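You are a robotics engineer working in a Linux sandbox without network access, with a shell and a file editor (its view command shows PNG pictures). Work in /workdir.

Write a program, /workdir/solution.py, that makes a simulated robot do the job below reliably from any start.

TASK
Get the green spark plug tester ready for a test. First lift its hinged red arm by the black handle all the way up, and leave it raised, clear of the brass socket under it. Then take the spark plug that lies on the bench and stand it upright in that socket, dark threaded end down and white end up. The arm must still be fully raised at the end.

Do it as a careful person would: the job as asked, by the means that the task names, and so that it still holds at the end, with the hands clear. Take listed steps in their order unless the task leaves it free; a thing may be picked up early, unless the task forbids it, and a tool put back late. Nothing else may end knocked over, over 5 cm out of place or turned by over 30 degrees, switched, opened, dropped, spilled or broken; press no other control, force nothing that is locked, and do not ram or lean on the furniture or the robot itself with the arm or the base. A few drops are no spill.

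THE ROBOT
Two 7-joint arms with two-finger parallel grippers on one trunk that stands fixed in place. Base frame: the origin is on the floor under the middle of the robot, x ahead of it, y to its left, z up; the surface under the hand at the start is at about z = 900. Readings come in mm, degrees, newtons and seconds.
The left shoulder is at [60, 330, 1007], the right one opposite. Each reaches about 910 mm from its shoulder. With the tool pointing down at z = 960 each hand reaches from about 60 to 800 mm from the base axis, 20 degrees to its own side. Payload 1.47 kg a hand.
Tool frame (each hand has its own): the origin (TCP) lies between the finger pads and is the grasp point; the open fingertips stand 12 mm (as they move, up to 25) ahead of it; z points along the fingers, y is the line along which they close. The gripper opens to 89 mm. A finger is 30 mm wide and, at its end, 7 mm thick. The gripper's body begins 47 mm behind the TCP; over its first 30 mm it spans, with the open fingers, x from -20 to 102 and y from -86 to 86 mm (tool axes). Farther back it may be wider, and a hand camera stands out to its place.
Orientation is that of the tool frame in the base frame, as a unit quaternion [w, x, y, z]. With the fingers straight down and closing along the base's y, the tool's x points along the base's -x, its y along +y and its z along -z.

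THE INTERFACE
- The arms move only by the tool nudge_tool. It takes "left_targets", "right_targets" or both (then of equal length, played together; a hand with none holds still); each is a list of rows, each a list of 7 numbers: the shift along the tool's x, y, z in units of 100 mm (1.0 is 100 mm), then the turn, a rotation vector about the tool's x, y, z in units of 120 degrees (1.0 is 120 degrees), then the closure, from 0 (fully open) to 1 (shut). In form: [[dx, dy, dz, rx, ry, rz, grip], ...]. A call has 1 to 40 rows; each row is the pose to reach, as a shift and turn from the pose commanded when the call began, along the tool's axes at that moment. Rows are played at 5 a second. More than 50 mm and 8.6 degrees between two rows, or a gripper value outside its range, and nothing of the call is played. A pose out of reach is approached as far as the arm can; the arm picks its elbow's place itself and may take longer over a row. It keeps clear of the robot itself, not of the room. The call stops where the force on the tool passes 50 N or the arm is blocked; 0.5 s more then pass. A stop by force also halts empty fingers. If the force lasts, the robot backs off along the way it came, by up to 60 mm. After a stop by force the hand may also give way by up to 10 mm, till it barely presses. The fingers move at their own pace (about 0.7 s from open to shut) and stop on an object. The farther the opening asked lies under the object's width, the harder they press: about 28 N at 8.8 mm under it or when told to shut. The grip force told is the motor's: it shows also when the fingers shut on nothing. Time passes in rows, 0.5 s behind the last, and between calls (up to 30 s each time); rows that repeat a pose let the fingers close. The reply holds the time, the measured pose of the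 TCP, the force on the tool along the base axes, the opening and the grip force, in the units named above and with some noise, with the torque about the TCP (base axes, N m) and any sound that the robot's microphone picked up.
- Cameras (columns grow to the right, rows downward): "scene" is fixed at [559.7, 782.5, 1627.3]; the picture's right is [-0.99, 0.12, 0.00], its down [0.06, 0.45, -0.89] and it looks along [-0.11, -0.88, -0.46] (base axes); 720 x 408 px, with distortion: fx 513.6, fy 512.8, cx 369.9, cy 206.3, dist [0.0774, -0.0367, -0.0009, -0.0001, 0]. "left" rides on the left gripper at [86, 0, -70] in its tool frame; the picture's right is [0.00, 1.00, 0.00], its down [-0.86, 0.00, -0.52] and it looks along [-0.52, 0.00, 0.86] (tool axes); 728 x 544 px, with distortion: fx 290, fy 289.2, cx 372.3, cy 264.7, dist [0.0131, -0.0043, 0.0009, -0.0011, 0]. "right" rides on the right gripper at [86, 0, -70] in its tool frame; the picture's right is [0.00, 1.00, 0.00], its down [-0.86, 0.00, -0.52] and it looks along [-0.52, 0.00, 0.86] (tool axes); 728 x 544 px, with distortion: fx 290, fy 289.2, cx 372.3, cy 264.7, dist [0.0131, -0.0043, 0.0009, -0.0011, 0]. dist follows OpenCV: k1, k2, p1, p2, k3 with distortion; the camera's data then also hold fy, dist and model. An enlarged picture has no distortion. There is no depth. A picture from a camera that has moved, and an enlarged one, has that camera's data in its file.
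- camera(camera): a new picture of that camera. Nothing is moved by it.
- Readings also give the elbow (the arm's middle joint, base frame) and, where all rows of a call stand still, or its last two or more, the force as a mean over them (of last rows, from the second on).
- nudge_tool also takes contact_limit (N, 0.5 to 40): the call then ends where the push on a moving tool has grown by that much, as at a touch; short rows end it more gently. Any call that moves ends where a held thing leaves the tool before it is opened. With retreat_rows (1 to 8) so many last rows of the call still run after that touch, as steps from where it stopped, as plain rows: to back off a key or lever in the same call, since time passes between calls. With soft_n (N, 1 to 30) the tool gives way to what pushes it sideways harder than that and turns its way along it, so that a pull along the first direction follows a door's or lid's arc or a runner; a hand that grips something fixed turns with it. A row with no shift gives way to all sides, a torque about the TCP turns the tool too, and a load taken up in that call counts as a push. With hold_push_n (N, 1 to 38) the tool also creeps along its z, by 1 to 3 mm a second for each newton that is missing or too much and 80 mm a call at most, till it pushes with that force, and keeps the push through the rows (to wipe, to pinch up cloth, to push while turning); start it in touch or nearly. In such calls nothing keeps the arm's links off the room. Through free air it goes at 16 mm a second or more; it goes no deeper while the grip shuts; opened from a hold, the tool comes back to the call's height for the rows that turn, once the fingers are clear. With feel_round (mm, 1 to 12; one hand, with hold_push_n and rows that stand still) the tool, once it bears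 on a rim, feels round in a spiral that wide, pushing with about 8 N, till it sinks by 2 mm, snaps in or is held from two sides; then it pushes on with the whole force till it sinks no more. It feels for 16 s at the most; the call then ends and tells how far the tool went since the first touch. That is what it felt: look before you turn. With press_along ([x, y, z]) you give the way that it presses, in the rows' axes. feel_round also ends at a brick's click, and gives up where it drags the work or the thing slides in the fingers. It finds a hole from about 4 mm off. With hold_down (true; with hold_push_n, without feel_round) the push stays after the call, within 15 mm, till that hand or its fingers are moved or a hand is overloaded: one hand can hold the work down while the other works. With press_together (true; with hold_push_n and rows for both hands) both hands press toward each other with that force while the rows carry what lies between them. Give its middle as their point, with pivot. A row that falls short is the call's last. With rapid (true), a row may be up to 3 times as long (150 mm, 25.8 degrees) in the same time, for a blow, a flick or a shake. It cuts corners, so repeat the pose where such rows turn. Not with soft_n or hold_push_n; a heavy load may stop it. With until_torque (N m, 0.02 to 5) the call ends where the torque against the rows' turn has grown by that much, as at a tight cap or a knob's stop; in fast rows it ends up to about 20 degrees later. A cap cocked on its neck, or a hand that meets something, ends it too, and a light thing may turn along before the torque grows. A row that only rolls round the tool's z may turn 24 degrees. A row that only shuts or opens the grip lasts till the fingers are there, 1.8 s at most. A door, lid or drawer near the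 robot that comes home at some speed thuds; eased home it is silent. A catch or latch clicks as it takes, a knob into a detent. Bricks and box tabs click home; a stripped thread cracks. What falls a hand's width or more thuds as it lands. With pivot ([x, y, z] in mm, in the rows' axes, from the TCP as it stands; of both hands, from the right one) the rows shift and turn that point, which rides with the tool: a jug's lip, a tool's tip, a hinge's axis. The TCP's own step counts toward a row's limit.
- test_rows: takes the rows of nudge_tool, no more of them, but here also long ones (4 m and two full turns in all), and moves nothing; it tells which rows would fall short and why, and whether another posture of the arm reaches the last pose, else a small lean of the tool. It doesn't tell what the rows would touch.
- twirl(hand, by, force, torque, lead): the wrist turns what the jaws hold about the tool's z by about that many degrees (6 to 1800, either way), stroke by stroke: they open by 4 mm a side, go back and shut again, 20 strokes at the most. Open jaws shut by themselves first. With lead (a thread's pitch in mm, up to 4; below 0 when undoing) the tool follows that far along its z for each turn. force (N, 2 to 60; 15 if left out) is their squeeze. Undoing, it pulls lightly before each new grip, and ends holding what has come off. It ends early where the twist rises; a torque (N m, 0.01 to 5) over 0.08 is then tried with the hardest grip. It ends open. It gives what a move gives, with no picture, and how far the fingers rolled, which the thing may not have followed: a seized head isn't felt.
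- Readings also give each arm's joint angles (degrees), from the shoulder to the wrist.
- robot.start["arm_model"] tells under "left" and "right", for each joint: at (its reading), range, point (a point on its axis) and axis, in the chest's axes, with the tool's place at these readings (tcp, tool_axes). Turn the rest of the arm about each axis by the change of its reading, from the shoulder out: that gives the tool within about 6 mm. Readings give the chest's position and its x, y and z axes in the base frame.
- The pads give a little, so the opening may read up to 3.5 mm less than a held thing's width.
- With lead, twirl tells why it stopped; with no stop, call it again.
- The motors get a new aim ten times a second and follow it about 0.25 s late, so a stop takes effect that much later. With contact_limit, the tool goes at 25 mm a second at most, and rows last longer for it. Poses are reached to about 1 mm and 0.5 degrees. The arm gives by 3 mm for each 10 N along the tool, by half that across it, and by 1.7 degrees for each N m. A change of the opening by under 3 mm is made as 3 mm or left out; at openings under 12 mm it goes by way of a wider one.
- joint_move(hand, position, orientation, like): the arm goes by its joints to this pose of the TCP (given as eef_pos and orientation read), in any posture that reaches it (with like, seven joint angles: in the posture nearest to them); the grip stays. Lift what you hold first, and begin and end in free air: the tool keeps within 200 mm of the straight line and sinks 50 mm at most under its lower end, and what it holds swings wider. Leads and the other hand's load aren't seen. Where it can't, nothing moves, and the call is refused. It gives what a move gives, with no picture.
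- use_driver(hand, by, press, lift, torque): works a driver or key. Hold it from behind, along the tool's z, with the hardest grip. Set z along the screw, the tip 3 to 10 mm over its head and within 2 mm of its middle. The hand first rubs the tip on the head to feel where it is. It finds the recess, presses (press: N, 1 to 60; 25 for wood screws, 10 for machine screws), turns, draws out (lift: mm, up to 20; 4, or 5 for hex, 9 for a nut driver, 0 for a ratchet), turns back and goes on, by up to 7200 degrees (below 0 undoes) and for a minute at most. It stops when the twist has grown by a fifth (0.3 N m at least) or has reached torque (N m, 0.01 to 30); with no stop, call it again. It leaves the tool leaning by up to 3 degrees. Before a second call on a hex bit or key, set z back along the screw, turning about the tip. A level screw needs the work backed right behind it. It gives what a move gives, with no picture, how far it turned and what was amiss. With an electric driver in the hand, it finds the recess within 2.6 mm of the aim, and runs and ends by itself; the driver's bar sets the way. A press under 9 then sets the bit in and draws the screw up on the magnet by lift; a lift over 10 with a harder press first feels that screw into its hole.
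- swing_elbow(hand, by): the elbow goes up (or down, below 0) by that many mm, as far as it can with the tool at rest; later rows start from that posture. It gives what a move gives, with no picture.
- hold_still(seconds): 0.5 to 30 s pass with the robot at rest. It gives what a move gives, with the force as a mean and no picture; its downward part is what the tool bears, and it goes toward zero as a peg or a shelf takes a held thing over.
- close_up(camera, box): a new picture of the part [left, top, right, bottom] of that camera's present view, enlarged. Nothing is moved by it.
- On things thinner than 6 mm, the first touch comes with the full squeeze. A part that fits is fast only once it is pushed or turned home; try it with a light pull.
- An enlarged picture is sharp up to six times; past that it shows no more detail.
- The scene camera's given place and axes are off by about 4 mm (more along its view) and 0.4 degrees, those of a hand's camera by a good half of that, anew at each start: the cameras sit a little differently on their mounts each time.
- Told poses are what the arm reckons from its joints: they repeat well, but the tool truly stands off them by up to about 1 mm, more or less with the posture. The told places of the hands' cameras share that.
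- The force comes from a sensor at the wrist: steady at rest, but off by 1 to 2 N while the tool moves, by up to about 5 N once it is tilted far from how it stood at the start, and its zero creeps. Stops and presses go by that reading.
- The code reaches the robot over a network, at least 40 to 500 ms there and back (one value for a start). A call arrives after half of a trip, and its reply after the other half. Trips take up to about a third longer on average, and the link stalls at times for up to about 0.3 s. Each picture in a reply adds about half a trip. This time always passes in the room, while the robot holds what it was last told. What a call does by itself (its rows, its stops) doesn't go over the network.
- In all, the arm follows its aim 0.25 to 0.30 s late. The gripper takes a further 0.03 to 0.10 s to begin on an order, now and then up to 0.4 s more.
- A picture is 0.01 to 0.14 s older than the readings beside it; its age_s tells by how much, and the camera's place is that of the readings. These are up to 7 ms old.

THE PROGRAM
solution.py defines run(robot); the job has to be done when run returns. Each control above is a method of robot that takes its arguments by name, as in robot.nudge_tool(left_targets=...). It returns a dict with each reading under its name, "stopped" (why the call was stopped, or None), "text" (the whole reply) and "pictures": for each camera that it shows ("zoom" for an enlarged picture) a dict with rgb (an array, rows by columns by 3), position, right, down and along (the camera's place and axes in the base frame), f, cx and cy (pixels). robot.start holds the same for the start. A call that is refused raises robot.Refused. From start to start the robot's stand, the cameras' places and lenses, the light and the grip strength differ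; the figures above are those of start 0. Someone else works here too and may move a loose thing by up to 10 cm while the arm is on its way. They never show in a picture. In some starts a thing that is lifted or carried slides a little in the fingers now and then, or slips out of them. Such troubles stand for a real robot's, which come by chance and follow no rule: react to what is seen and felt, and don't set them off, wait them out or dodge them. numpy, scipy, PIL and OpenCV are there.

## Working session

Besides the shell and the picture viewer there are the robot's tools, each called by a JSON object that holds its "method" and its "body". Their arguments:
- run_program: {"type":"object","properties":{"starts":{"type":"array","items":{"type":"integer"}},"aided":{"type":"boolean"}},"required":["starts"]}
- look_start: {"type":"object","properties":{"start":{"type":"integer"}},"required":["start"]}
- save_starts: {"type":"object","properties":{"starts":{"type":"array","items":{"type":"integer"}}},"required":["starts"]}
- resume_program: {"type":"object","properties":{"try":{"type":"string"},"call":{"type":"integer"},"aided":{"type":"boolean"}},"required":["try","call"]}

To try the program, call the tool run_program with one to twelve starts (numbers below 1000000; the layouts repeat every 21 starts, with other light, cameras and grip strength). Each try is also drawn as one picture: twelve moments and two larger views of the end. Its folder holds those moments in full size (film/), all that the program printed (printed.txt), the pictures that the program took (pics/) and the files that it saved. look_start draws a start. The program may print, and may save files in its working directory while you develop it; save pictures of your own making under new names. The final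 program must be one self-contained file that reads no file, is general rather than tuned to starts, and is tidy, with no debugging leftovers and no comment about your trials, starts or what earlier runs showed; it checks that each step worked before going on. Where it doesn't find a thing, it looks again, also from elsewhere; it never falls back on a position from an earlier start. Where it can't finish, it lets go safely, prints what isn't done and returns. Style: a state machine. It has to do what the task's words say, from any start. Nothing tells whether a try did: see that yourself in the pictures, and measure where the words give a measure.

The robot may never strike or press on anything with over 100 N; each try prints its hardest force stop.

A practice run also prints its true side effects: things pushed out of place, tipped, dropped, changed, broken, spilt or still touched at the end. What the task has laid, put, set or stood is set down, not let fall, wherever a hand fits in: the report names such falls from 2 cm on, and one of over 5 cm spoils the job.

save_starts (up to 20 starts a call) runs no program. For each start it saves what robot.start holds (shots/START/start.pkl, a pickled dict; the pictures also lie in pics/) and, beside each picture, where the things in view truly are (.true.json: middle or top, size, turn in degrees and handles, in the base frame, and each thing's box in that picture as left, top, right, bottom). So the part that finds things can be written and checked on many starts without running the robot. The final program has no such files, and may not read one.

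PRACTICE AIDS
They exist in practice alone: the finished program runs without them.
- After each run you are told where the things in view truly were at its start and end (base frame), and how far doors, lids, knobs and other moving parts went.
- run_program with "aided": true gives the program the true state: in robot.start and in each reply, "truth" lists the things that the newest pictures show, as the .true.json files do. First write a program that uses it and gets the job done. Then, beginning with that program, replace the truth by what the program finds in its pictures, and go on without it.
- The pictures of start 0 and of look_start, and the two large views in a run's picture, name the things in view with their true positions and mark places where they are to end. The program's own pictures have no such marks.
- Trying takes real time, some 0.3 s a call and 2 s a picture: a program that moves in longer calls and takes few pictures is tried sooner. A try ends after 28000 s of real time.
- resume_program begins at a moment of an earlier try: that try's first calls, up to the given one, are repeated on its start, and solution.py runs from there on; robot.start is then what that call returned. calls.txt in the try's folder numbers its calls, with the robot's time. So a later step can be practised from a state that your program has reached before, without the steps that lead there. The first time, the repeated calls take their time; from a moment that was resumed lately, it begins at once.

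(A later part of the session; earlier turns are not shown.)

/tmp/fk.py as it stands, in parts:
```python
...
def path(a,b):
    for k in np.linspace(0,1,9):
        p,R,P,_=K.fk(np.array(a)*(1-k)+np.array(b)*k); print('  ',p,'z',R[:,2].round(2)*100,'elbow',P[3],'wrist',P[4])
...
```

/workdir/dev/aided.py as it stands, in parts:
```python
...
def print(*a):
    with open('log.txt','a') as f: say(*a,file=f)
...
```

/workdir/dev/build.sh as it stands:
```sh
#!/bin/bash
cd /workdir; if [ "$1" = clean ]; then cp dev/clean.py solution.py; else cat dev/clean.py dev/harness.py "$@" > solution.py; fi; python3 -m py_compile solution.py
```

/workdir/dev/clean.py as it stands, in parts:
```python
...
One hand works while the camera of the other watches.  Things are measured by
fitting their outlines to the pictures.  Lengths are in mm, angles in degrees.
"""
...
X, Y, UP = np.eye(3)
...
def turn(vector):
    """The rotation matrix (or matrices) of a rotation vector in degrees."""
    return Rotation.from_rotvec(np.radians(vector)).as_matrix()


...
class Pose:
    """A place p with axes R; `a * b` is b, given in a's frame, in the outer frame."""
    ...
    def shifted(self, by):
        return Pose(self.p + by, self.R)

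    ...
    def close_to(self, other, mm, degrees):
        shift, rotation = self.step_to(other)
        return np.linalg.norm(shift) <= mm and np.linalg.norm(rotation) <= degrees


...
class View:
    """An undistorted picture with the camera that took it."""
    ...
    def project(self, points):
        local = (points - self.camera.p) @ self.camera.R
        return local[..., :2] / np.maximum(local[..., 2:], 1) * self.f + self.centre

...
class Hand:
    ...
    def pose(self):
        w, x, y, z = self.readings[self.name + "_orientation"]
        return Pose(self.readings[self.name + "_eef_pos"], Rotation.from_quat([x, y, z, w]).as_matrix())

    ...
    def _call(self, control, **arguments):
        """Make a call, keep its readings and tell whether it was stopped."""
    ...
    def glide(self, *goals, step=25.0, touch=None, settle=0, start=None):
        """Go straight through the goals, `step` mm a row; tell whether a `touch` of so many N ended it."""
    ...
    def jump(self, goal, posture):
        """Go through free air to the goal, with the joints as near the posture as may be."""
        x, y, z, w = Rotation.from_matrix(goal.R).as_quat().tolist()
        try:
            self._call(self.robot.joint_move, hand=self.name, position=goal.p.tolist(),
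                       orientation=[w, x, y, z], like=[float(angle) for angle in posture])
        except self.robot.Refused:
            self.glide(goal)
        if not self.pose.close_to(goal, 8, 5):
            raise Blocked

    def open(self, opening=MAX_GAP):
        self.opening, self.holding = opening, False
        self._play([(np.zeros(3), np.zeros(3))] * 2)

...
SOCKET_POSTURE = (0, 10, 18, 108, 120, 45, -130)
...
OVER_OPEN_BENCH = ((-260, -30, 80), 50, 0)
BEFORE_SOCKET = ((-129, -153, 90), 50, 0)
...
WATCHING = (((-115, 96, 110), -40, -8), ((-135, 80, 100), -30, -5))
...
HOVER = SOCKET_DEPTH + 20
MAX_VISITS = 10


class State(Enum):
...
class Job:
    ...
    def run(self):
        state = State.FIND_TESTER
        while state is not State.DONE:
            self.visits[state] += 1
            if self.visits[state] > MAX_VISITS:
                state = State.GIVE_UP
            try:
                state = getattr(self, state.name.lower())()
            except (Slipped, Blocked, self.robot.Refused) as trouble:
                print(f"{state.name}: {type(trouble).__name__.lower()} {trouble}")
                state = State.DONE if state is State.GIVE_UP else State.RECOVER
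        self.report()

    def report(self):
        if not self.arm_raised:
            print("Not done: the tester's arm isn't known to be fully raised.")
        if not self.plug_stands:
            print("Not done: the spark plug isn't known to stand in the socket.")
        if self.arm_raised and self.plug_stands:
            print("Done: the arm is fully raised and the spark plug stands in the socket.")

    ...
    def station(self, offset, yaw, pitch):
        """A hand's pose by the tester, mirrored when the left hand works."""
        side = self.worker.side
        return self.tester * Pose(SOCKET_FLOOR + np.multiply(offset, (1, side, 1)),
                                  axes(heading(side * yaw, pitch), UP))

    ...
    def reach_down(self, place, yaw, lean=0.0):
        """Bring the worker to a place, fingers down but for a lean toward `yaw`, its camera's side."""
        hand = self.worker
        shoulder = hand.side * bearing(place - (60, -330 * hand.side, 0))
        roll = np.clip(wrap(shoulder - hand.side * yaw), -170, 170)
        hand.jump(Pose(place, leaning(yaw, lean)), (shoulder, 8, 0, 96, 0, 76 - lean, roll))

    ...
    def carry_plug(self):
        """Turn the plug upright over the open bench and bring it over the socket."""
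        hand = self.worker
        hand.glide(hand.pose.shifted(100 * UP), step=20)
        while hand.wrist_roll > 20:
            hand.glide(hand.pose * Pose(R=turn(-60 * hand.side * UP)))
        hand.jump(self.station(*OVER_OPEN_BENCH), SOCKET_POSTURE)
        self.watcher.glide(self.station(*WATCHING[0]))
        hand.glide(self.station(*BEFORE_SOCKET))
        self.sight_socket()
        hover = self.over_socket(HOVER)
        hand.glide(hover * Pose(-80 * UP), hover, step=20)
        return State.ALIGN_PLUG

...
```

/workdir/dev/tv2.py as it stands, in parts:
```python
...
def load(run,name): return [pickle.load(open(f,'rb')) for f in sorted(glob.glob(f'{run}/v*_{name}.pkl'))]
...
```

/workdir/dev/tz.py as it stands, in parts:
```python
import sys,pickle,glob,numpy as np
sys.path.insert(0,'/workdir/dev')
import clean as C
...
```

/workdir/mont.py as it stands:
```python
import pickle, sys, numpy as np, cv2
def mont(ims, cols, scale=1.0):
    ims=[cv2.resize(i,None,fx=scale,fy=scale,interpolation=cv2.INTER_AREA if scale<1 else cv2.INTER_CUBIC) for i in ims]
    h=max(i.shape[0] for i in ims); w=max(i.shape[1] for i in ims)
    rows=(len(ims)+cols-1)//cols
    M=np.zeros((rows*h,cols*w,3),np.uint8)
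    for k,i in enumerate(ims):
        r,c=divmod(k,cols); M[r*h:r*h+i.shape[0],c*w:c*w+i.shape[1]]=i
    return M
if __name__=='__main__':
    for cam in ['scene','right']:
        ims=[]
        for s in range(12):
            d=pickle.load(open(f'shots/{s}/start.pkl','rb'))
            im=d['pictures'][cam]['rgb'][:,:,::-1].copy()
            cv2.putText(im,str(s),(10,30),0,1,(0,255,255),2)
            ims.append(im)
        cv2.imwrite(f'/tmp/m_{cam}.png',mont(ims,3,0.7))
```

```bash
cd /workdir && python3 - <<'E'
import cv2
from mont import mont
ims=[]
for s in range(113,125):
    im=cv2.imread(f'runs/029_start{s}/film.png'); im=im[600:900,800:1120].copy()
    cv2.putText(im,str(s),(8,24),0,0.8,(0,255,255),2); ims.append(im)
cv2.imwrite('/tmp/a.png',mont(ims,4,1.0))
E
head -50 runs/029_start115/calls.txt | tr '\n' ';'
```

```text
1 3.3 s joint_move;2 9.5 s nudge_tool;3 9.8 s close_up;4 12.1 s nudge_tool;5 12.4 s close_up;6 14.2 s nudge_tool;7 16.8 s nudge_tool;8 19.8 s nudge_tool;9 21.7 s nudge_tool;10 24.2 s nudge_tool;11 26.2 s nudge_tool;12 28.2 s nudge_tool;13 30.2 s nudge_tool;14 33.1 s nudge_tool;15 35.2 s nudge_tool;16 37.8 s nudge_tool;17 38.8 s nudge_tool;18 40.4 s nudge_tool;19 42.4 s nudge_tool;20 44.5 s nudge_tool;21 46.5 s nudge_tool;22 48.6 s nudge_tool;23 50.6 s nudge_tool;24 52.6 s nudge_tool;25 54.9 s nudge_tool;26 57.1 s nudge_tool;27 59.5 s nudge_tool;28 59.8 s close_up;29 65.0 s joint_move;30 66.2 s nudge_tool;31 69.0 s nudge_tool;32 72.0 s nudge_tool;33 73.8 s nudge_tool;34 75.5 s nudge_tool;35 77.5 s nudge_tool;36 79.5 s nudge_tool;37 81.6 s nudge_tool;38 83.7 s nudge_tool;39 85.7 s nudge_tool;40 87.7 s nudge_tool;41 89.8 s nudge_tool;42 91.8 s nudge_tool;43 96.1 s nudge_tool;44 97.7 s nudge_tool;45 99.9 s nudge_tool;46 103.4 s nudge_tool;47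 103.6 s close_up;48 110.4 s joint_move;49 110.7 s camera;50 112.1 s close_up;
```

View /tmp/a.png

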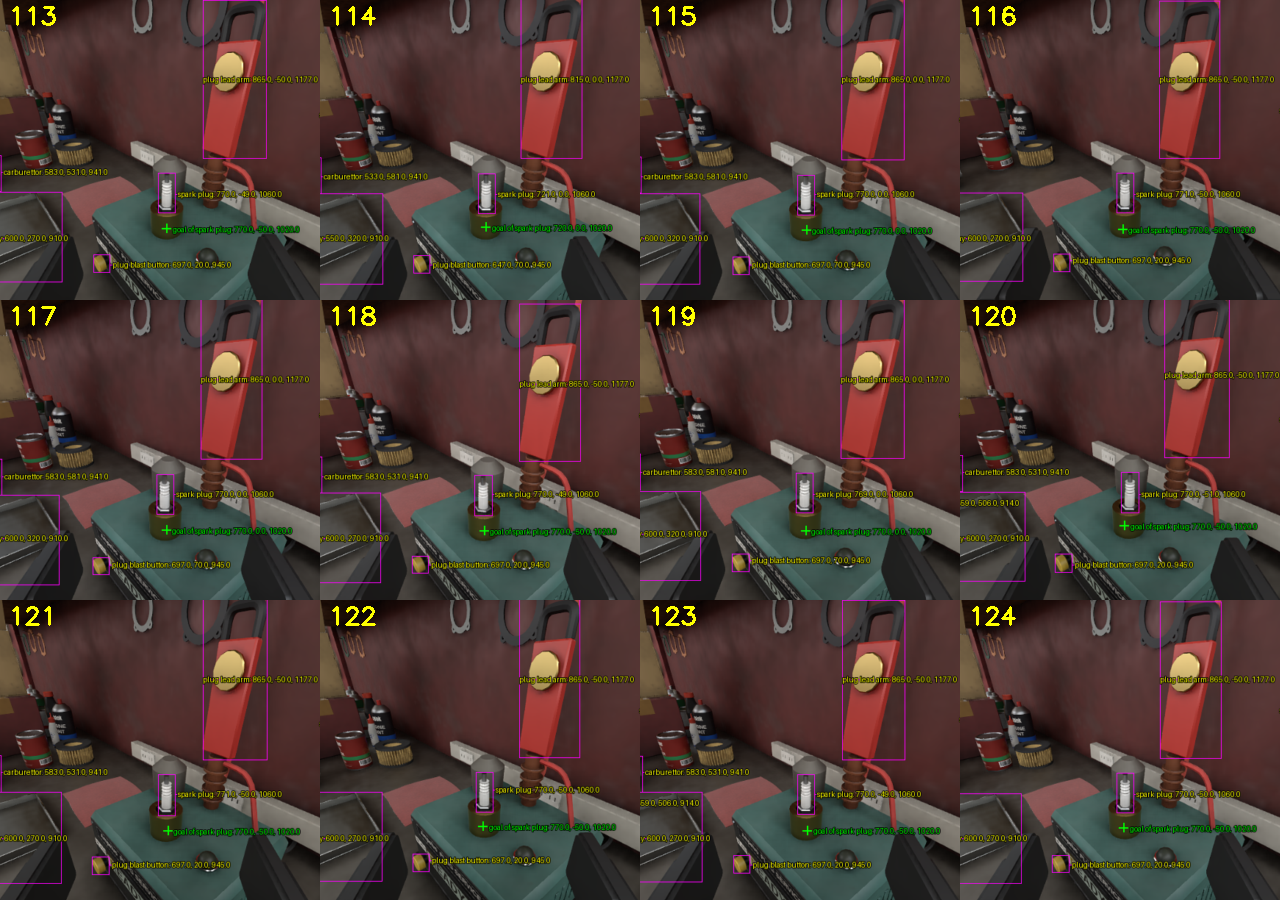

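View /workdir/runs/029_start115/film.png

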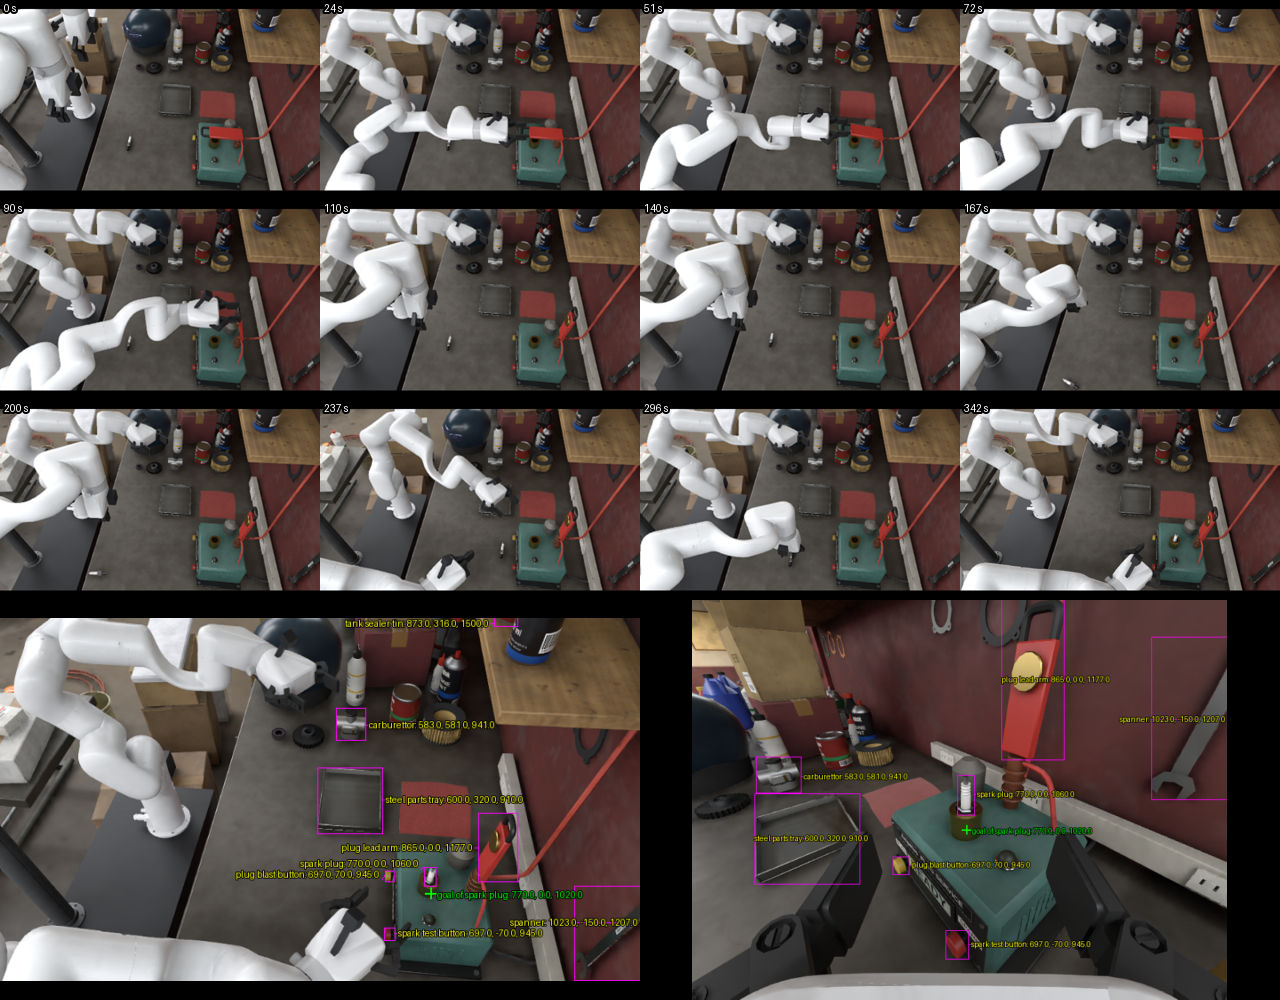

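```bash
cd /workdir && cat > dev/short.py <<'E'

def hook(job):
    job.grip_handle = lambda: State.DONE
E
dev/build.sh dev/short.py; python3 - <<'E'
import sys,pickle,cv2,numpy as np
sys.path.insert(0,'/workdir/dev'); sys.path.insert(0,'/workdir')
from clean import *
from mont import mont
ims=[]
for s in (0,1):
    st=pickle.load(open(f'/workdir/shots/{s}/start.pkl','rb')); pic=st['pictures']['right']; v=View(pic)
    im=np.clip(np.exp(v.colour)-8,0,255).astype(np.uint8)[:,:,::-1].copy()
    for x in (100,150,200,250):
        a,b=v.project(np.array([[x,-200,900.],[x,0,900.]])).astype(int)
        cv2.line(im,tuple(map(int,a)),tuple(map(int,b)),(0,255,255),1); cv2.putText(im,str(x),tuple(map(int,b)),0,0.4,(0,255,255),1)
    ims.append(im)
cv2.imwrite('/tmp/a.png',mont(ims,2,0.8))
E
```

```text
(no output)
```

{"method": "run_program", "body": {"starts": [115], "aided": true}}

```text
start 115: the program ran to its end; ended at 12 s after 6 calls; force stops 0; side effects: plug tester lead was not taken as far as it goes; picture: runs/030_start115/film.png
truly, at the start (base frame, mm): plug lead arm middle [792.0, 0.0, 1108.0], turned to -0.0 degrees (shut 0.0, open 95.0); spark plug middle [400.0, 40.0, 909.0], turned 0.0 degrees; plug tester socket top [770.0, 0.0, 1020.0], turned -90.0 degrees
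truly, at the end (base frame, mm): plug lead arm middle [792.0, 0.0, 1108.0], turned to -0.0 degrees (shut 0.0, open 95.0); spark plug middle [400.0, 40.0, 909.0], turned 0.0 degrees; plug tester socket top [770.0, 0.0, 1020.0], turned -90.0 degrees; plug blast button middle [697.0, 70.0, 945.0], slid to -0.0 (shut 0.0, open 5.0); spark test button middle [697.0, -70.0, 945.0], slid to -0.0 (shut 0.0, open 5.0); steel parts tray middle [600.0, 320.0, 910.0], turned -90.0 degrees; tail bulb middle [600.0, -200.0, 925.0], turned 0.0 degrees; bolt middle [566.0, -241.0, 906.0], turned -16.0 degrees; tank sealer tin middle [873.0, 316.0, 1500.0], turned -83.0 degrees; carburettor middle [583.0, 581.0, 941.0], turned -91.0 degrees; gearwheel middle [459.0, 556.0, 914.0], turned 107.0 degrees
truly, parts that move: plug lead arm turns from 0 (shut) to 95 (open) degrees: -0 at the start, -0 to -0 on the way, -0 at the end; plug blast button slides from 0 (shut) to 5 (open) mm: -0 at the start, -0 to -0 on the way, -0 at the end; spark test button slides from 0 (shut) to 5 (open) mm: -0 at the start, -0 to -0 on the way, -0 at the end; bulb tester dial turns from 0 (shut) to 120 (open) degrees: 0 at the start, 0 to 0 on the way, 0 at the end; bulb test button slides from 0 (shut) to 5 (open) mm: -0 at the start, -0 to -0 on the way, -0 at the end
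Not done: the tester's arm isn't known to be fully raised.
Not done: the spark plug isn't known to stand in the socket.
find_tester measure_arm 12
```

```bash
cd /workdir && cut -c1-260 runs/030_start115/log.txt; for d in runs/020_* runs/029_*; do sed -n 1,2p $d/calls.txt | awk '{printf "%s ", $4}'; done; echo; grep -l REFUSED runs/*/log.txt
```

```text
FIND_TESTER
      fit 1 0.74 [ 852.8    3.9 1118. ] d [-18.3   3.3   9. ] turn [0.  0.  0.1]
MEASURE_ARM
   3.1   jump l [512.6, 303.9, 1269.0] F [1.1, 1.4, -1.4] gap 88.9 [-17, -34, -2, 136, 96, 59, -103]  plug [400.0, 40.0, 909.0] 0.0 90 arm -0.0 
   REFUSED it found no way there; nothing moved
   9.2   rows r [563.1, -76.7, 1207.9] F [-1.4, 0.6, -1.2] gap 88.9 [-48, -37, 70, 112, 156, -4, -120]  plug [400.0, 40.0, 909.0] 0.0 90 arm -0.0 
         pic v01 right  plug [400.0, 40.0, 909.0] 0.0 90 arm -0.0
  11.8   rows r [562.6, 54.1, 1207.7] F [-1.2, 0.6, -1.4] gap 88.9 [-84, -49, 108, 66, 152, -42, -105]  plug [400.0, 40.0, 909.0] 0.0 90 arm -0.0 
         pic v02 right  plug [400.0, 40.0, 909.0] 0.0 90 arm -0.0
      fit 1 0.71 [ 859.2    0.5 1112.5] d [ 6.4 -3.4 -5.5] turn [ 0.   0.  -0.1]
joint_move joint_move joint_move joint_move joint_move joint_move joint_move joint_move joint_move joint_move joint_move joint_move joint_move joint_move joint_move joint_move joint_move joint_move joint_move joint_move joint_move joint_move joint_move joint_move joint_move joint_move joint_move joint_move joint_move nudge_tool joint_move joint_move joint_move joint_move joint_move joint_move joint_move joint_move joint_move joint_move joint_move joint_move joint_move joint_move joint_move joint_move joint_move joint_move 
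runs/012_start12/log.txt
runs/014_start4/log.txt
runs/019_start2/log.txt
runs/026_start0/log.txt
runs/028_start2/log.txt
runs/030_start115/log.txt
```

View /tmp/a.png

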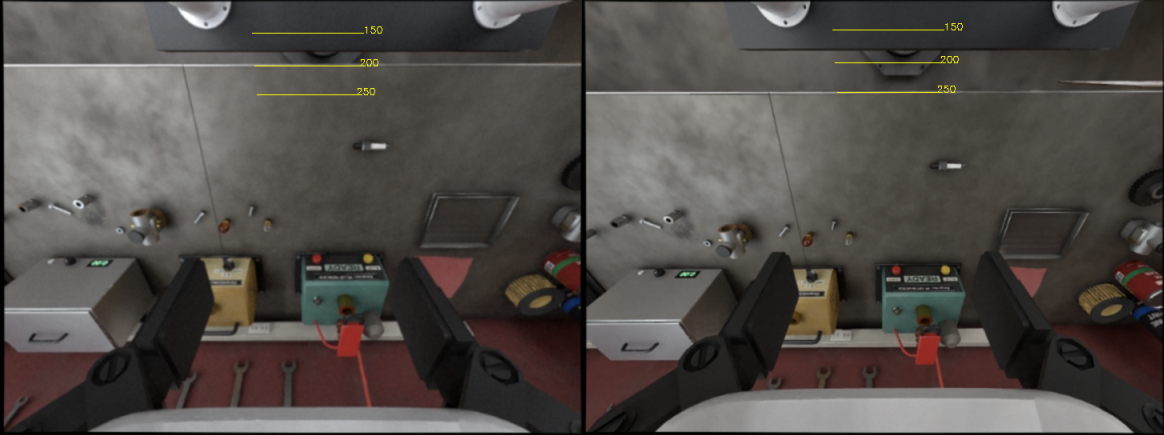

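```bash
cd /workdir && for f in runs/012_start12 runs/014_start4 runs/019_start2 runs/026_start0 runs/028_start2; do echo == $f; grep -v -E '^\s+(fit|spot|pic|angle)' $f/log.txt | grep -B2 -A1 REFUSED | sed 's/F \[[^]]*\]//; s/  plug.*//' | cut -c1-120 | head -12; done; grep -h -A2 '^MEASURE_ARM' runs/02[678]*/log.txt | grep 'jump r' | sed 's/F \[[^]]*\]//; s/  plug.*//'; python3 - <<'E'
import pickle,glob
for f in sorted(glob.glob('/workdir/shots/*/start.pkl'))[:21]:
    s=pickle.load(open(f,'rb')); print([round(v) for v in s['right_joint angles']], end=' ')
E
```

```text
== runs/012_start12
 112.5   rows r [673.4, -132.4, 1091.4]  gap 79.2 [18, 49, -3, 23, 3, 106, 52]
RECOVER
   REFUSED -0.17078651685393265 is not a number from 0 to 1
RECOVER
   REFUSED -0.17078651685393265 is not a number from 0 to 1
RECOVER
   REFUSED -0.17078651685393265 is not a number from 0 to 1
RECOVER
   REFUSED -0.17078651685393265 is not a number from 0 to 1
RECOVER
   REFUSED -0.17078651685393265 is not a number from 0 to 1
GIVE_UP
== runs/014_start4
STRESS -70 10 85
  77.0   rows r [397.5, 59.2, 1025.7]  gap 12.0 [45, 7, 4, 99, 0, 74, -41]
   REFUSED it found no way there; nothing moved
  80.1   rows r [597.8, 37.8, 1060.0]  gap 12.0 [35, 52, -2, 24, 1, 104, -52]
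--
STRESS -40 -30 170
 115.9   rows r [396.5, 58.7, 1025.7]  gap 11.6 [44, 7, 6, 99, 0, 74, -42]
   REFUSED it found no way there; nothing moved
 119.3   rows r [632.4, -21.2, 1064.9]  gap 11.6 [27, 52, 7, 22, -6, 105, -137]
--
STRESS -75 50 30
 155.6   rows r [394.8, 59.6, 1026.5]  gap 12.0 [45, 7, 5, 99, -1, 74, -42]
== runs/019_start2
STRESS bench 420 200 -150
 526.9   rows r [527.9, -81.5, 1025.7]  gap 11.6 [21, 10, 7, 95, -1, 75, 35]
   REFUSED it found no way there; nothing moved
 532.8   rows r [406.8, 177.3, 995.7]  gap 11.6 [98, 52, -78, 70, 50, 92, 175]
== runs/026_start0
CHECK_ARM
FIND_PLUG
   REFUSED it found no way there; nothing moved
  54.6   rows r [370.4, -50.5, 1240.6]  gap 79.6 [151, -33, -66, 70, -35, 119, -110]
== runs/028_start2
CHECK_ARM
FIND_PLUG
   REFUSED it found no way there; nothing moved
  57.5   rows r [369.8, -48.8, 1239.5]  gap 79.7 [152, -33, -67, 70, -35, 119, -110]
   8.8   jump r [511.7, -73.7, 1202.4]  gap 88.7 [36, -26, -2, 133, -108, 26, 113]
  10.0   jump r [525.3, -80.2, 1193.5]  gap 88.7 [34, -24, -3, 132, -114, 24, 118]
   9.4   jump r [569.3, -80.0, 1195.6]  gap 88.8 [33, -16, -5, 124, -117, 22, 120]
   9.0   jump r [569.6, -76.8, 1200.9]  gap 88.9 [33, -16, -5, 124, -116, 21, 119]
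   9.7   jump r [571.5, -131.7, 1203.7]  gap 88.8 [27, -19, -8, 125, -128, 12, 128]
   9.1   jump r [562.2, -64.3, 1199.6]  gap 88.8 [38, -16, -5, 124, -110, 28, 115]
  10.2   jump r [569.0, -132.1, 1202.0]  gap 88.8 [26, -20, -6, 125, -130, 12, 130]
[38, 2, 4, 41, 0, 137, -138] [44, 4, -3, 39, 0, 138, -138] [34, -4, 5, 48, 1, 135, -141] [41, 0, 0, 44, 0, 136, -139] [40, 1, 1, 43, 0, 136, -139] [35, -4, 4, 48, 0, 136, -141] [30, -5, 8, 50, 1, 135, -142] [41, -3, -1, 47, 0, 136, -140] [42, -2, -2, 46, 0, 136, -140] [50, -6, -8, 51, -1, 135, -140] [44, 4, -3, 38, 0, 138, -138] [34, -4, 4, 49, 1, 135, -141] [34, -4, 5, 49, 1, 135, -141] [41, -8, -2, 53, 0, 135, -142] [42, -1, -1, 45, 0, 136, -140] [44, 4, -3, 38, 0, 138, -138] [50, -7, -9, 52, -2, 135, -140] [37, 2, 5, 41, 0, 137, -138] [43, 12, 0, 26, 0, 142, -137] [37, -6, 2, 50, 0, 135, -141] [55, -4, -13, 49, -2, 135, -139] 
```

```bash
cd /workdir && cp dev/clean.py dev/clean_v3.py && python3 - <<'E'
s=open('dev/clean.py').read()
old=s[s.index("        try:\n            self._call(self.robot.joint_move"):s.index("    def open(self, opening=MAX_GAP)")]
new='''        for _ in range(3):
            try:
                self._call(self.robot.joint_move, hand=self.name, position=goal.p.tolist(),
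                           orientation=[w, x, y, z], like=[float(angle) for angle in posture])
                break
            except self.robot.Refused:
                self.roll((posture[6] - self.wrist_roll) / 2)
        else:
            self.glide(goal)
        if not self.pose.close_to(goal, 8, 5):
            raise Blocked

    def roll(self, by):
        """Turn the last joint by that much."""
        self.glide(self.pose * Pose(R=turn(by * self.side * UP)))

'''
s=s.replace(old,new)
old=s[s.index("        hand = self.worker\n        hand.glide(hand.pose.shifted(100 * UP), step=20)\n        while hand.wrist_roll"):s.index("        self.watcher.glide(self.station(*WATCHING[0]))\n        hand.glide(self.station(*BEFORE_SOCKET))\n        self.sight_socket")]
new='''        hand, over_bench = self.worker, self.station(*OVER_OPEN_BENCH)
        lifted = hand.pose.shifted(75 * UP)
        hand.glide(lifted, Pose((*over_bench.p[:2], lifted.p[2]), lifted.R), step=20)
        while hand.wrist_roll > 20:
            hand.roll(-60)
        hand.jump(over_bench, SOCKET_POSTURE)
'''
s=s.replace(old,new)
open('dev/clean.py','w').write(s)
E
dev/build.sh; diff dev/clean_v3.py dev/clean.py
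```

```text
424,427c424,431
<         try:
<             self._call(self.robot.joint_move, hand=self.name, position=goal.p.tolist(),
<                        orientation=[w, x, y, z], like=[float(angle) for angle in posture])
<         except self.robot.Refused:
---
>         for _ in range(3):
>             try:
>                 self._call(self.robot.joint_move, hand=self.name, position=goal.p.tolist(),
>                            orientation=[w, x, y, z], like=[float(angle) for angle in posture])
>                 break
>             except self.robot.Refused:
>                 self.roll((posture[6] - self.wrist_roll) / 2)
>         else:
431a436,439
>     def roll(self, by):
>         """Turn the last joint by that much."""
>         self.glide(self.pose * Pose(R=turn(by * self.side * UP)))
> 
813,814c821,823
<         hand = self.worker
<         hand.glide(hand.pose.shifted(100 * UP), step=20)
---
>         hand, over_bench = self.worker, self.station(*OVER_OPEN_BENCH)
>         lifted = hand.pose.shifted(75 * UP)
>         hand.glide(lifted, Pose((*over_bench.p[:2], lifted.p[2]), lifted.R), step=20)
816,817c825,826
<             hand.glide(hand.pose * Pose(R=turn(-60 * hand.side * UP)))
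<         hand.jump(self.station(*OVER_OPEN_BENCH), SOCKET_POSTURE)
---
>             hand.roll(-60)
>         hand.jump(over_bench, SOCKET_POSTURE)
```

{"method": "run_program", "body": {"starts": [115,0,2,1], "aided": true}}

```text
start 115: the program ran to its end; ended at 295 s after 140 calls; force stops 0; side effects: none; picture: runs/031_start115/film.png
truly, at the start (base frame, mm): plug lead arm middle [792.0, 0.0, 1108.0], turned to -0.0 degrees (shut 0.0, open 95.0); spark plug middle [400.0, 40.0, 909.0], turned 0.0 degrees; plug tester socket top [770.0, 0.0, 1020.0], turned -90.0 degrees
truly, at the end (base frame, mm): plug lead arm middle [865.0, 0.0, 1177.0], turned to 95.0 degrees (shut 0.0, open 95.0); spark plug middle [770.0, 0.0, 1060.0], turned -100.0 degrees; plug tester socket top [770.0, 0.0, 1020.0], turned -90.0 degrees; spark test button middle [697.0, -70.0, 945.0], slid to -0.0 (shut 0.0, open 5.0); tail bulb middle [600.0, -200.0, 925.0], turned 0.0 degrees; plug blast button middle [697.0, 70.0, 945.0], slid to -0.0 (shut 0.0, open 5.0); bulb tester dial middle [706.0, -310.0, 955.0], turned to 0.0 degrees (shut 0.0, open 120.0); bolt middle [566.0, -241.0, 906.0], turned -16.0 degrees; amber bulb middle [600.0, -310.0, 925.0], turned 0.0 degrees; bulb test button middle [707.0, -410.0, 945.0], slid to -0.0 (shut 0.0, open 5.0); bolt middle [587.0, -379.0, 906.0], turned -40.0 degrees; spanner middle [1023.0, -150.0, 1207.0], turned 180.0 degrees; steel parts tray middle [600.0, 320.0, 910.0], turned -90.0 degrees; spanner middle [1023.0, -293.0, 1207.0], turned 180.0 degrees; tank sealer tin middle [873.0, 316.0, 1500.0], turned -83.0 degrees; carburettor middle [583.0, 581.0, 941.0], turned -91.0 degrees
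truly, parts that move: plug lead arm turns from 0 (shut) to 95 (open) degrees: -0 at the start, -0 to 95 on the way, 95 at the end; plug blast button slides from 0 (shut) to 5 (open) mm: -0 at the start, -0 to -0 on the way, -0 at the end; spark test button slides from 0 (shut) to 5 (open) mm: -0 at the start, -0 to -0 on the way, -0 at the end; bulb tester dial turns from 0 (shut) to 120 (open) degrees: 0 at the start, 0 to 0 on the way, 0 at the end; bulb test button slides from 0 (shut) to 5 (open) mm: -0 at the start, -0 to -0 on the way, -0 at the end
CARRY_PLUG: slipped 
CARRY_PLUG: slipped 
CARRY_PLUG: slipped 
CARRY_PLUG: slipped 
CARRY_PLUG: slipped 
Done: the arm is fully raised and the spark plug stands in the socket.
find_tester measure_arm grip_handle raise_arm check_arm find inspect pick carry recover find inspect pick carry recover find inspect pick carry recover find inspect pick carry recover find inspect pick carry recover find inspect pick carry align seat check check_arm 295

start 0: the program ran to its end; ended at 103 s after 54 calls; force stops 0; side effects: none; picture: runs/031_start0/film.png
truly, at the start (base frame, mm): plug lead arm middle [742.0, 0.0, 1108.0], turned to -0.0 degrees (shut 0.0, open 95.0); spark plug middle [350.0, 40.0, 909.0], turned 0.0 degrees; plug tester socket top [720.0, 0.0, 1020.0], turned -90.0 degrees
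truly, at the end (base frame, mm): plug lead arm middle [815.0, 0.0, 1177.0], turned to 95.0 degrees (shut 0.0, open 95.0); spark plug middle [720.0, -1.0, 1060.0], turned 20.0 degrees; plug tester socket top [720.0, 0.0, 1020.0], turned -90.0 degrees; spark test button middle [647.0, -70.0, 945.0], slid to -0.0 (shut 0.0, open 5.0); tail bulb middle [550.0, -200.0, 925.0], turned 0.0 degrees; plug blast button middle [647.0, 70.0, 945.0], slid to -0.0 (shut 0.0, open 5.0); bulb tester dial middle [656.0, -310.0, 955.0], turned to 0.0 degrees (shut 0.0, open 120.0); bolt middle [516.0, -241.0, 906.0], turned -16.0 degrees; amber bulb middle [550.0, -310.0, 925.0], turned 0.0 degrees; bulb test button middle [657.0, -410.0, 945.0], slid to -0.0 (shut 0.0, open 5.0); bolt middle [537.0, -379.0, 906.0], turned -40.0 degrees; spanner middle [973.0, -150.0, 1207.0], turned 180.0 degrees; steel parts tray middle [550.0, 320.0, 910.0], turned -90.0 degrees; spanner middle [973.0, -293.0, 1207.0], turned 180.0 degrees; tank sealer tin middle [823.0, 316.0, 1500.0], turned -83.0 degrees; gummed carburettor middle [540.0, -500.0, 941.0], turned 90.0 degrees
truly, parts that move: plug lead arm turns from 0 (shut) to 95 (open) degrees: -0 at the start, -0 to 95 on the way, 95 at the end; plug blast button slides from 0 (shut) to 5 (open) mm: -0 at the start, -0 to -0 on the way, -0 at the end; spark test button slides from 0 (shut) to 5 (open) mm: -0 at the start, -0 to -0 on the way, -0 at the end; bulb tester dial turns from 0 (shut) to 120 (open) degrees: 0 at the start, 0 to 0 on the way, 0 at the end; bulb test button slides from 0 (shut) to 5 (open) mm: -0 at the start, -0 to -0 on the way, -0 at the end
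Done: the arm is fully raised and the spark plug stands in the socket.
normal 103

start 2: the program ran to its end; ended at 108 s after 54 calls; force stops 0; side effects: none; picture: runs/031_start2/film.png
truly, at the start (base frame, mm): plug lead arm middle [792.0, -50.0, 1108.0], turned to -0.0 degrees (shut 0.0, open 95.0); spark plug middle [400.0, -10.0, 909.0], turned 0.0 degrees; plug tester socket top [770.0, -50.0, 1020.0], turned -90.0 degrees; ball bearing middle [369.0, 507.0, 907.0], turned 147.0 degrees; gearwheel middle [459.0, 506.0, 914.0], turned 107.0 degrees; steel parts tray middle [600.0, 270.0, 910.0], turned -90.0 degrees; carburettor middle [583.0, 531.0, 941.0], turned -91.0 degrees
truly, at the end (base frame, mm): plug lead arm middle [865.0, -50.0, 1177.0], turned to 95.0 degrees (shut 0.0, open 95.0); spark plug middle [770.0, -50.0, 1060.0], turned 20.0 degrees; plug tester socket top [770.0, -50.0, 1020.0], turned -90.0 degrees; spark test button middle [697.0, -120.0, 945.0], slid to -0.0 (shut 0.0, open 5.0); tail bulb middle [600.0, -250.0, 925.0], turned 0.0 degrees; plug blast button middle [697.0, 20.0, 945.0], slid to -0.0 (shut 0.0, open 5.0); bulb tester dial middle [706.0, -360.0, 955.0], turned to 0.0 degrees (shut 0.0, open 120.0); bolt middle [566.0, -291.0, 906.0], turned -16.0 degrees; spanner middle [1023.0, -200.0, 1207.0], turned 180.0 degrees; steel parts tray middle [600.0, 270.0, 910.0], turned -90.0 degrees; spanner middle [1023.0, -343.0, 1207.0], turned 180.0 degrees; tank sealer tin middle [873.0, 266.0, 1500.0], turned -83.0 degrees; carburettor middle [583.0, 531.0, 941.0], turned -91.0 degrees; gearwheel middle [459.0, 506.0, 914.0], turned 107.0 degrees
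truly, parts that move: plug lead arm turns from 0 (shut) to 95 (open) degrees: -0 at the start, -0 to 95 on the way, 95 at the end; plug blast button slides from 0 (shut) to 5 (open) mm: -0 at the start, -0 to -0 on the way, -0 at the end; spark test button slides from 0 (shut) to 5 (open) mm: -0 at the start, -0 to -0 on the way, -0 at the end; bulb tester dial turns from 0 (shut) to 120 (open) degrees: 0 at the start, 0 to 0 on the way, 0 at the end
Done: the arm is fully raised and the spark plug stands in the socket.
normal 107

start 1: the program ran to its end; ended at 349 s after 174 calls; force stops 0; side effects: none; picture: runs/031_start1/film.png
truly, at the start (base frame, mm): plug lead arm middle [792.0, 0.0, 1108.0], turned to -0.0 degrees (shut 0.0, open 95.0); spark plug middle [400.0, 40.0, 909.0], turned 0.0 degrees; plug tester socket top [770.0, 0.0, 1020.0], turned -90.0 degrees
truly, at the end (base frame, mm): plug lead arm middle [865.0, 0.0, 1177.0], turned to 95.0 degrees (shut 0.0, open 95.0); spark plug middle [769.0, 1.0, 1060.0], turned 76.0 degrees; plug tester socket top [770.0, 0.0, 1020.0], turned -90.0 degrees; spark test button middle [697.0, -70.0, 945.0], slid to -0.0 (shut 0.0, open 5.0); tail bulb middle [600.0, -200.0, 925.0], turned 0.0 degrees; bulb tester dial middle [706.0, -310.0, 955.0], turned to 0.0 degrees (shut 0.0, open 120.0); plug blast button middle [697.0, 70.0, 945.0], slid to -0.0 (shut 0.0, open 5.0); bolt middle [566.0, -241.0, 906.0], turned -16.0 degrees; amber bulb middle [600.0, -310.0, 925.0], turned 0.0 degrees; bulb test button middle [707.0, -410.0, 945.0], slid to -0.0 (shut 0.0, open 5.0); bolt middle [587.0, -379.0, 906.0], turned -40.0 degrees; spanner middle [1023.0, -150.0, 1207.0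], turned 180.0 degrees; steel parts tray middle [600.0, 320.0, 910.0], turned -90.0 degrees; spanner middle [1023.0, -293.0, 1207.0], turned 180.0 degrees; tank sealer tin middle [873.0, 316.0, 1500.0], turned -83.0 degrees; gummed carburettor middle [590.0, -500.0, 941.0], turned 90.0 degrees
truly, parts that move: plug lead arm turns from 0 (shut) to 95 (open) degrees: -0 at the start, -0 to 95 on the way, 95 at the end; plug blast button slides from 0 (shut) to 5 (open) mm: -0 at the start, -0 to -0 on the way, -0 at the end; spark test button slides from 0 (shut) to 5 (open) mm: -0 at the start, -0 to -0 on the way, -0 at the end; bulb tester dial turns from 0 (shut) to 120 (open) degrees: 0 at the start, 0 to 0 on the way, 0 at the end; bulb test button slides from 0 (shut) to 5 (open) mm: -0 at the start, -0 to -0 on the way, -0 at the end
CARRY_PLUG: slipped 
CARRY_PLUG: slipped 
CARRY_PLUG: slipped 
CARRY_PLUG: slipped 
CARRY_PLUG: slipped 
CARRY_PLUG: slipped 
CARRY_PLUG: slipped 
Done: the arm is fully raised and the spark plug stands in the socket.
find_tester measure_arm grip_handle raise_arm check_arm find inspect pick carry recover find inspect pick carry recover find inspect pick carry recover find inspect pick carry recover find inspect pick carry recover find inspect pick carry recover find inspect pick carry recover find inspect pick carry align seat check check_arm 349
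```

```bash
cd /workdir && for f in runs/031_*; do echo == $f; grep -v -E '^\s+(fit|spot|pic|angle)' $f/log.txt | grep -B1 -A2 -E 'REFUSED' | sed 's/F \[[^]]*\]//; s/  plug.*//' | cut -c1-120 | head -12;  grep -A4 -E '^CARRY' $f/log.txt | grep -E 'rows r|jump|CARRY' | sed 's/F \[[^]]*\]//; s/ arm.*//' | cut -c1-130 | head -14; done
```

```text
== runs/031_start0
CARRY_PLUG
  74.5   rows r [457.7, -31.9, 1000.6]  gap 12.0 [34, 4, 2, 107, 0, 69, -53]  plug [458.0, -52.0, 983.0] 1.0 90
  78.2   jump r [457.2, -31.3, 1099.2]  gap 12.0 [0, -30, 29, 151, 146, 46, -140]  plug [468.0, -19.0, 1080.0] 20.0 0
  83.5   rows r [588.0, -154.1, 1108.6]  gap 12.0 [-12, -9, 15, 135, 120, 59, -134]  plug [599.0, -142.0, 1089.0] 20.0 1
== runs/031_start1
CARRY_PLUG
  75.5   rows r [447.5, 21.4, 1001.1]  gap 0.0 [41, 9, 1, 100, 0, 71, -48]  plug [449.0, 13.0, 909.0] 66.0 92
  77.6   rows r [447.1, 21.1, 1060.9]  gap 0.0 [40, 9, 2, 91, 0, 80, -48]  plug [449.0, 13.0, 909.0] 70.0 90
CARRY_PLUG
 104.9   rows r [471.9, -0.4, 1000.6]  gap 0.0 [40, 10, -1, 99, 0, 71, 60]  plug [469.0, -4.0, 909.0] -113.0 90
 107.0   rows r [471.8, -0.9, 1060.9]  gap 0.0 [39, 10, -1, 90, 0, 81, 59]  plug [469.0, -4.0, 909.0] -113.0 90
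CARRY_PLUG
 137.6   rows r [510.9, -33.6, 1000.9]  gap 12.0 [29, 12, 5, 96, -1, 72, 57]  plug [491.0, -26.0, 983.0] -112.0 90
 140.1   rows r [511.3, -33.8, 1001.6]  gap 12.0 [24, 12, 11, 96, -2, 72, -2]  plug [494.0, -47.0, 984.0] -53.0 90
 143.5   jump r [484.4, 27.6, 1112.0]  gap 0.0 [1, -14, 27, 133, 112, 45, -121]  plug [470.0, 102.0, 921.0] 90.0 82
CARRY_PLUG
 173.4   rows r [512.2, -33.7, 1000.6]  gap 11.7 [33, 13, 1, 96, 0, 72, -97]  plug [525.0, -49.0, 984.0] -140.0 90
 175.0   jump r [454.7, 30.7, 1024.4]  gap 0.0 [32, 10, 4, 96, 16, 74, -94]  plug [461.0, -29.0, 909.0] -11.0 92
 177.1   rows r [464.2, 17.5, 1079.1]  gap 0.0 [30, 11, 4, 87, 15, 83, -93]  plug [461.0, -29.0, 909.0] -12.0 90
== runs/031_start115
   3.2   jump l [512.5, 303.5, 1268.4]  gap 88.9 [-17, -34, -1, 136, 96, 58, -104]
   REFUSED it found no way there; nothing moved
   8.0   rows r [304.1, -100.9, 1354.2]  gap 88.9 [41, 10, 4, 29, -1, 141, -4]
  11.6   jump r [562.8, -76.0, 1207.1]  gap 88.9 [34, -17, -5, 124, -115, 21, 117]
CARRY_PLUG
  85.9   rows r [509.4, -28.3, 1000.4]  gap 11.7 [35, 13, -2, 95, 0, 72, -56]  plug [509.0, -53.0, 984.0] -1.0 90
  88.5   jump r [458.4, 64.9, 1114.9]  gap 0.0 [10, -9, 20, 122, 77, 49, -99]  plug [490.0, -33.0, 911.0] 26.0 93
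  90.8   rows r [452.1, 13.4, 1142.8]  gap 0.0 [8, -16, 15, 124, 74, 58, -97]  plug [492.0, -35.0, 909.0] 27.0 90
CARRY_PLUG
 121.5   rows r [508.4, -27.7, 1000.5]  gap 12.1 [36, 12, -2, 96, 1, 71, 97]  plug [498.0, -7.0, 984.0] 27.0 90
 124.2   rows r [509.3, -27.6, 999.9]  gap 12.1 [31, 13, 4, 96, -1, 71, 38]  plug [486.0, -26.0, 983.0] 86.0 90
 126.8   rows r [509.3, -27.9, 1000.3]  gap 12.1 [26, 13, 9, 96, -2, 71, -21]  plug [496.0, -48.0, 984.0] 145.0 89
 128.7   jump r [440.0, 48.4, 1033.6]  gap 0.0 [26, -2, 15, 114, 14, 52, -40]  plug [405.0, 81.0, 912.0] 179.0 83
CARRY_PLUG
 159.4   rows r [408.4, 101.4, 999.8]  gap 0.0 [46, 15, 5, 92, -1, 72, -28]  plug [388.0, 95.0, 909.0] 170.0 90
 161.6   rows r [408.6, 100.8, 1059.9]  gap 0.0 [46, 16, 6, 82, -2, 82, -28]  plug [388.0, 95.0, 909.0] 170.0 90
CARRY_PLUG
 192.5   rows r [504.0, -21.0, 1001.1]  gap 0.0 [27, 13, 8, 96, -2, 72, -44]  plug [450.0, -83.0, 909.0] 159.0 90
== runs/031_start2
CARRY_PLUG
  78.2   rows r [511.0, -80.5, 1000.8]  gap 11.6 [32, 7, -3, 102, 0, 70, -61]  plug [511.0, -104.0, 985.0] 0.0 90
  81.7   jump r [509.4, -80.5, 1102.6]  gap 11.6 [4, -21, 14, 146, 135, 48, -140]  plug [520.0, -68.0, 1079.0] 20.0 0
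  87.3   rows r [640.4, -203.3, 1113.0]  gap 11.6 [-6, 0, 2, 125, 113, 61, -132]  plug [651.0, -191.0, 1090.0] 20.0 0
```

```bash
cd /workdir && python3 - <<'E'
s=open('dev/clean.py').read()
s=s.replace('''            self.visits[state] += 1
            if self.visits[state] > MAX_VISITS:
                state = State.GIVE_UP
            try:
''','''            if self.worn_out(state):
                state = State.GIVE_UP
            try:
''')
s=s.replace('''    def report(self):
''','''    def worn_out(self, state):
        """Count a visit and tell whether it is one too many; each new carry starts the counts anew."""
        self.visits[state] += 1
        if state is State.CARRY_PLUG:
            self.visits = Counter({state: self.visits[state]})
            return self.visits[state] > MAX_CARRIES
        return self.visits[state] > MAX_VISITS

    def report(self):
''')
s=s.replace('MAX_VISITS = 10\n','MAX_VISITS, MAX_CARRIES = 10, 30\n')
open('dev/clean.py','w').write(s)
E
dev/build.sh clean; sed -n 500,575p solution.py
```

```text
# From where a right hand looks for things: its place, and the yaw and lean of `reach_down`.
SURVEYS = (((370, -50, 1240), 180, 0), ((590, -40, 1170), 0, 50), ((430, -260, 1220), 180, 0),
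           ((330, -60, 1150), 90, 0))

# The room that a hand with its fingers down takes: round them, and toward its camera.
HAND_RADIUS, CAMERA_REACH = 63.0, 103.0
SLIGHT_LEAN, FAR_LEAN = 21.0, 42.0
WIDE_OPEN, NARROW_OPEN = 80.0, 36.0
HOVER = SOCKET_DEPTH + 20
MAX_VISITS, MAX_CARRIES = 10, 30


class State(Enum):
    FIND_TESTER = auto()
    MEASURE_ARM = auto()
    GRIP_HANDLE = auto()
    RAISE_ARM = auto()
    CHECK_ARM = auto()
    FIND_PLUG = auto()
    INSPECT_PLUG = auto()
    FETCH_PLUG = auto()
    PICK_PLUG = auto()
    CARRY_PLUG = auto()
    ALIGN_PLUG = auto()
    SEAT_PLUG = auto()
    CHECK_PLUG = auto()
    RETAKE_PLUG = auto()
    PUT_BACK_PLUG = auto()
    RECOVER = auto()
    GIVE_UP = auto()
    DONE = auto()


class Job:
    """The state machine: each state is the method of its name and returns the next state."""

    def __init__(self, robot):
        self.robot = robot
        readings = dict(robot.start)
        self.hands = [Hand(robot, readings, name) for name in ("right", "left")]
        self.worker, self.watcher = self.hands
        self.visits = Counter()
        self.tester = self.socket = None
        self.plug = None        # the plug's pose where it was last seen lying or standing
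        self.held = None        # the plug's pose in the worker's frame
        self.picked_at = None   # the worker's pose when it took the plug up
        self.false_plugs = []
        self.angle = 0.0
        self.free_force = None  # what the worker's wrist reads beside the handle, touching nothing
        self.arm_raised = self.plug_stands = False

    def run(self):
        state = State.FIND_TESTER
        while state is not State.DONE:
            if self.worn_out(state):
                state = State.GIVE_UP
            try:
                state = getattr(self, state.name.lower())()
            except (Slipped, Blocked, self.robot.Refused) as trouble:
                print(f"{state.name}: {type(trouble).__name__.lower()} {trouble}")
                state = State.DONE if state is State.GIVE_UP else State.RECOVER
        self.report()

    def worn_out(self, state):
        """Count a visit and tell whether it is one too many; each new carry starts the counts anew."""
        self.visits[state] += 1
        if state is State.CARRY_PLUG:
            self.visits = Counter({state: self.visits[state]})
            return self.visits[state] > MAX_CARRIES
        return self.visits[state] > MAX_VISITS

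    def report(self):
        if not self.arm_raised:
            print("Not done: the tester's arm isn't known to be fully raised.")
        if not self.plug_stands:
```

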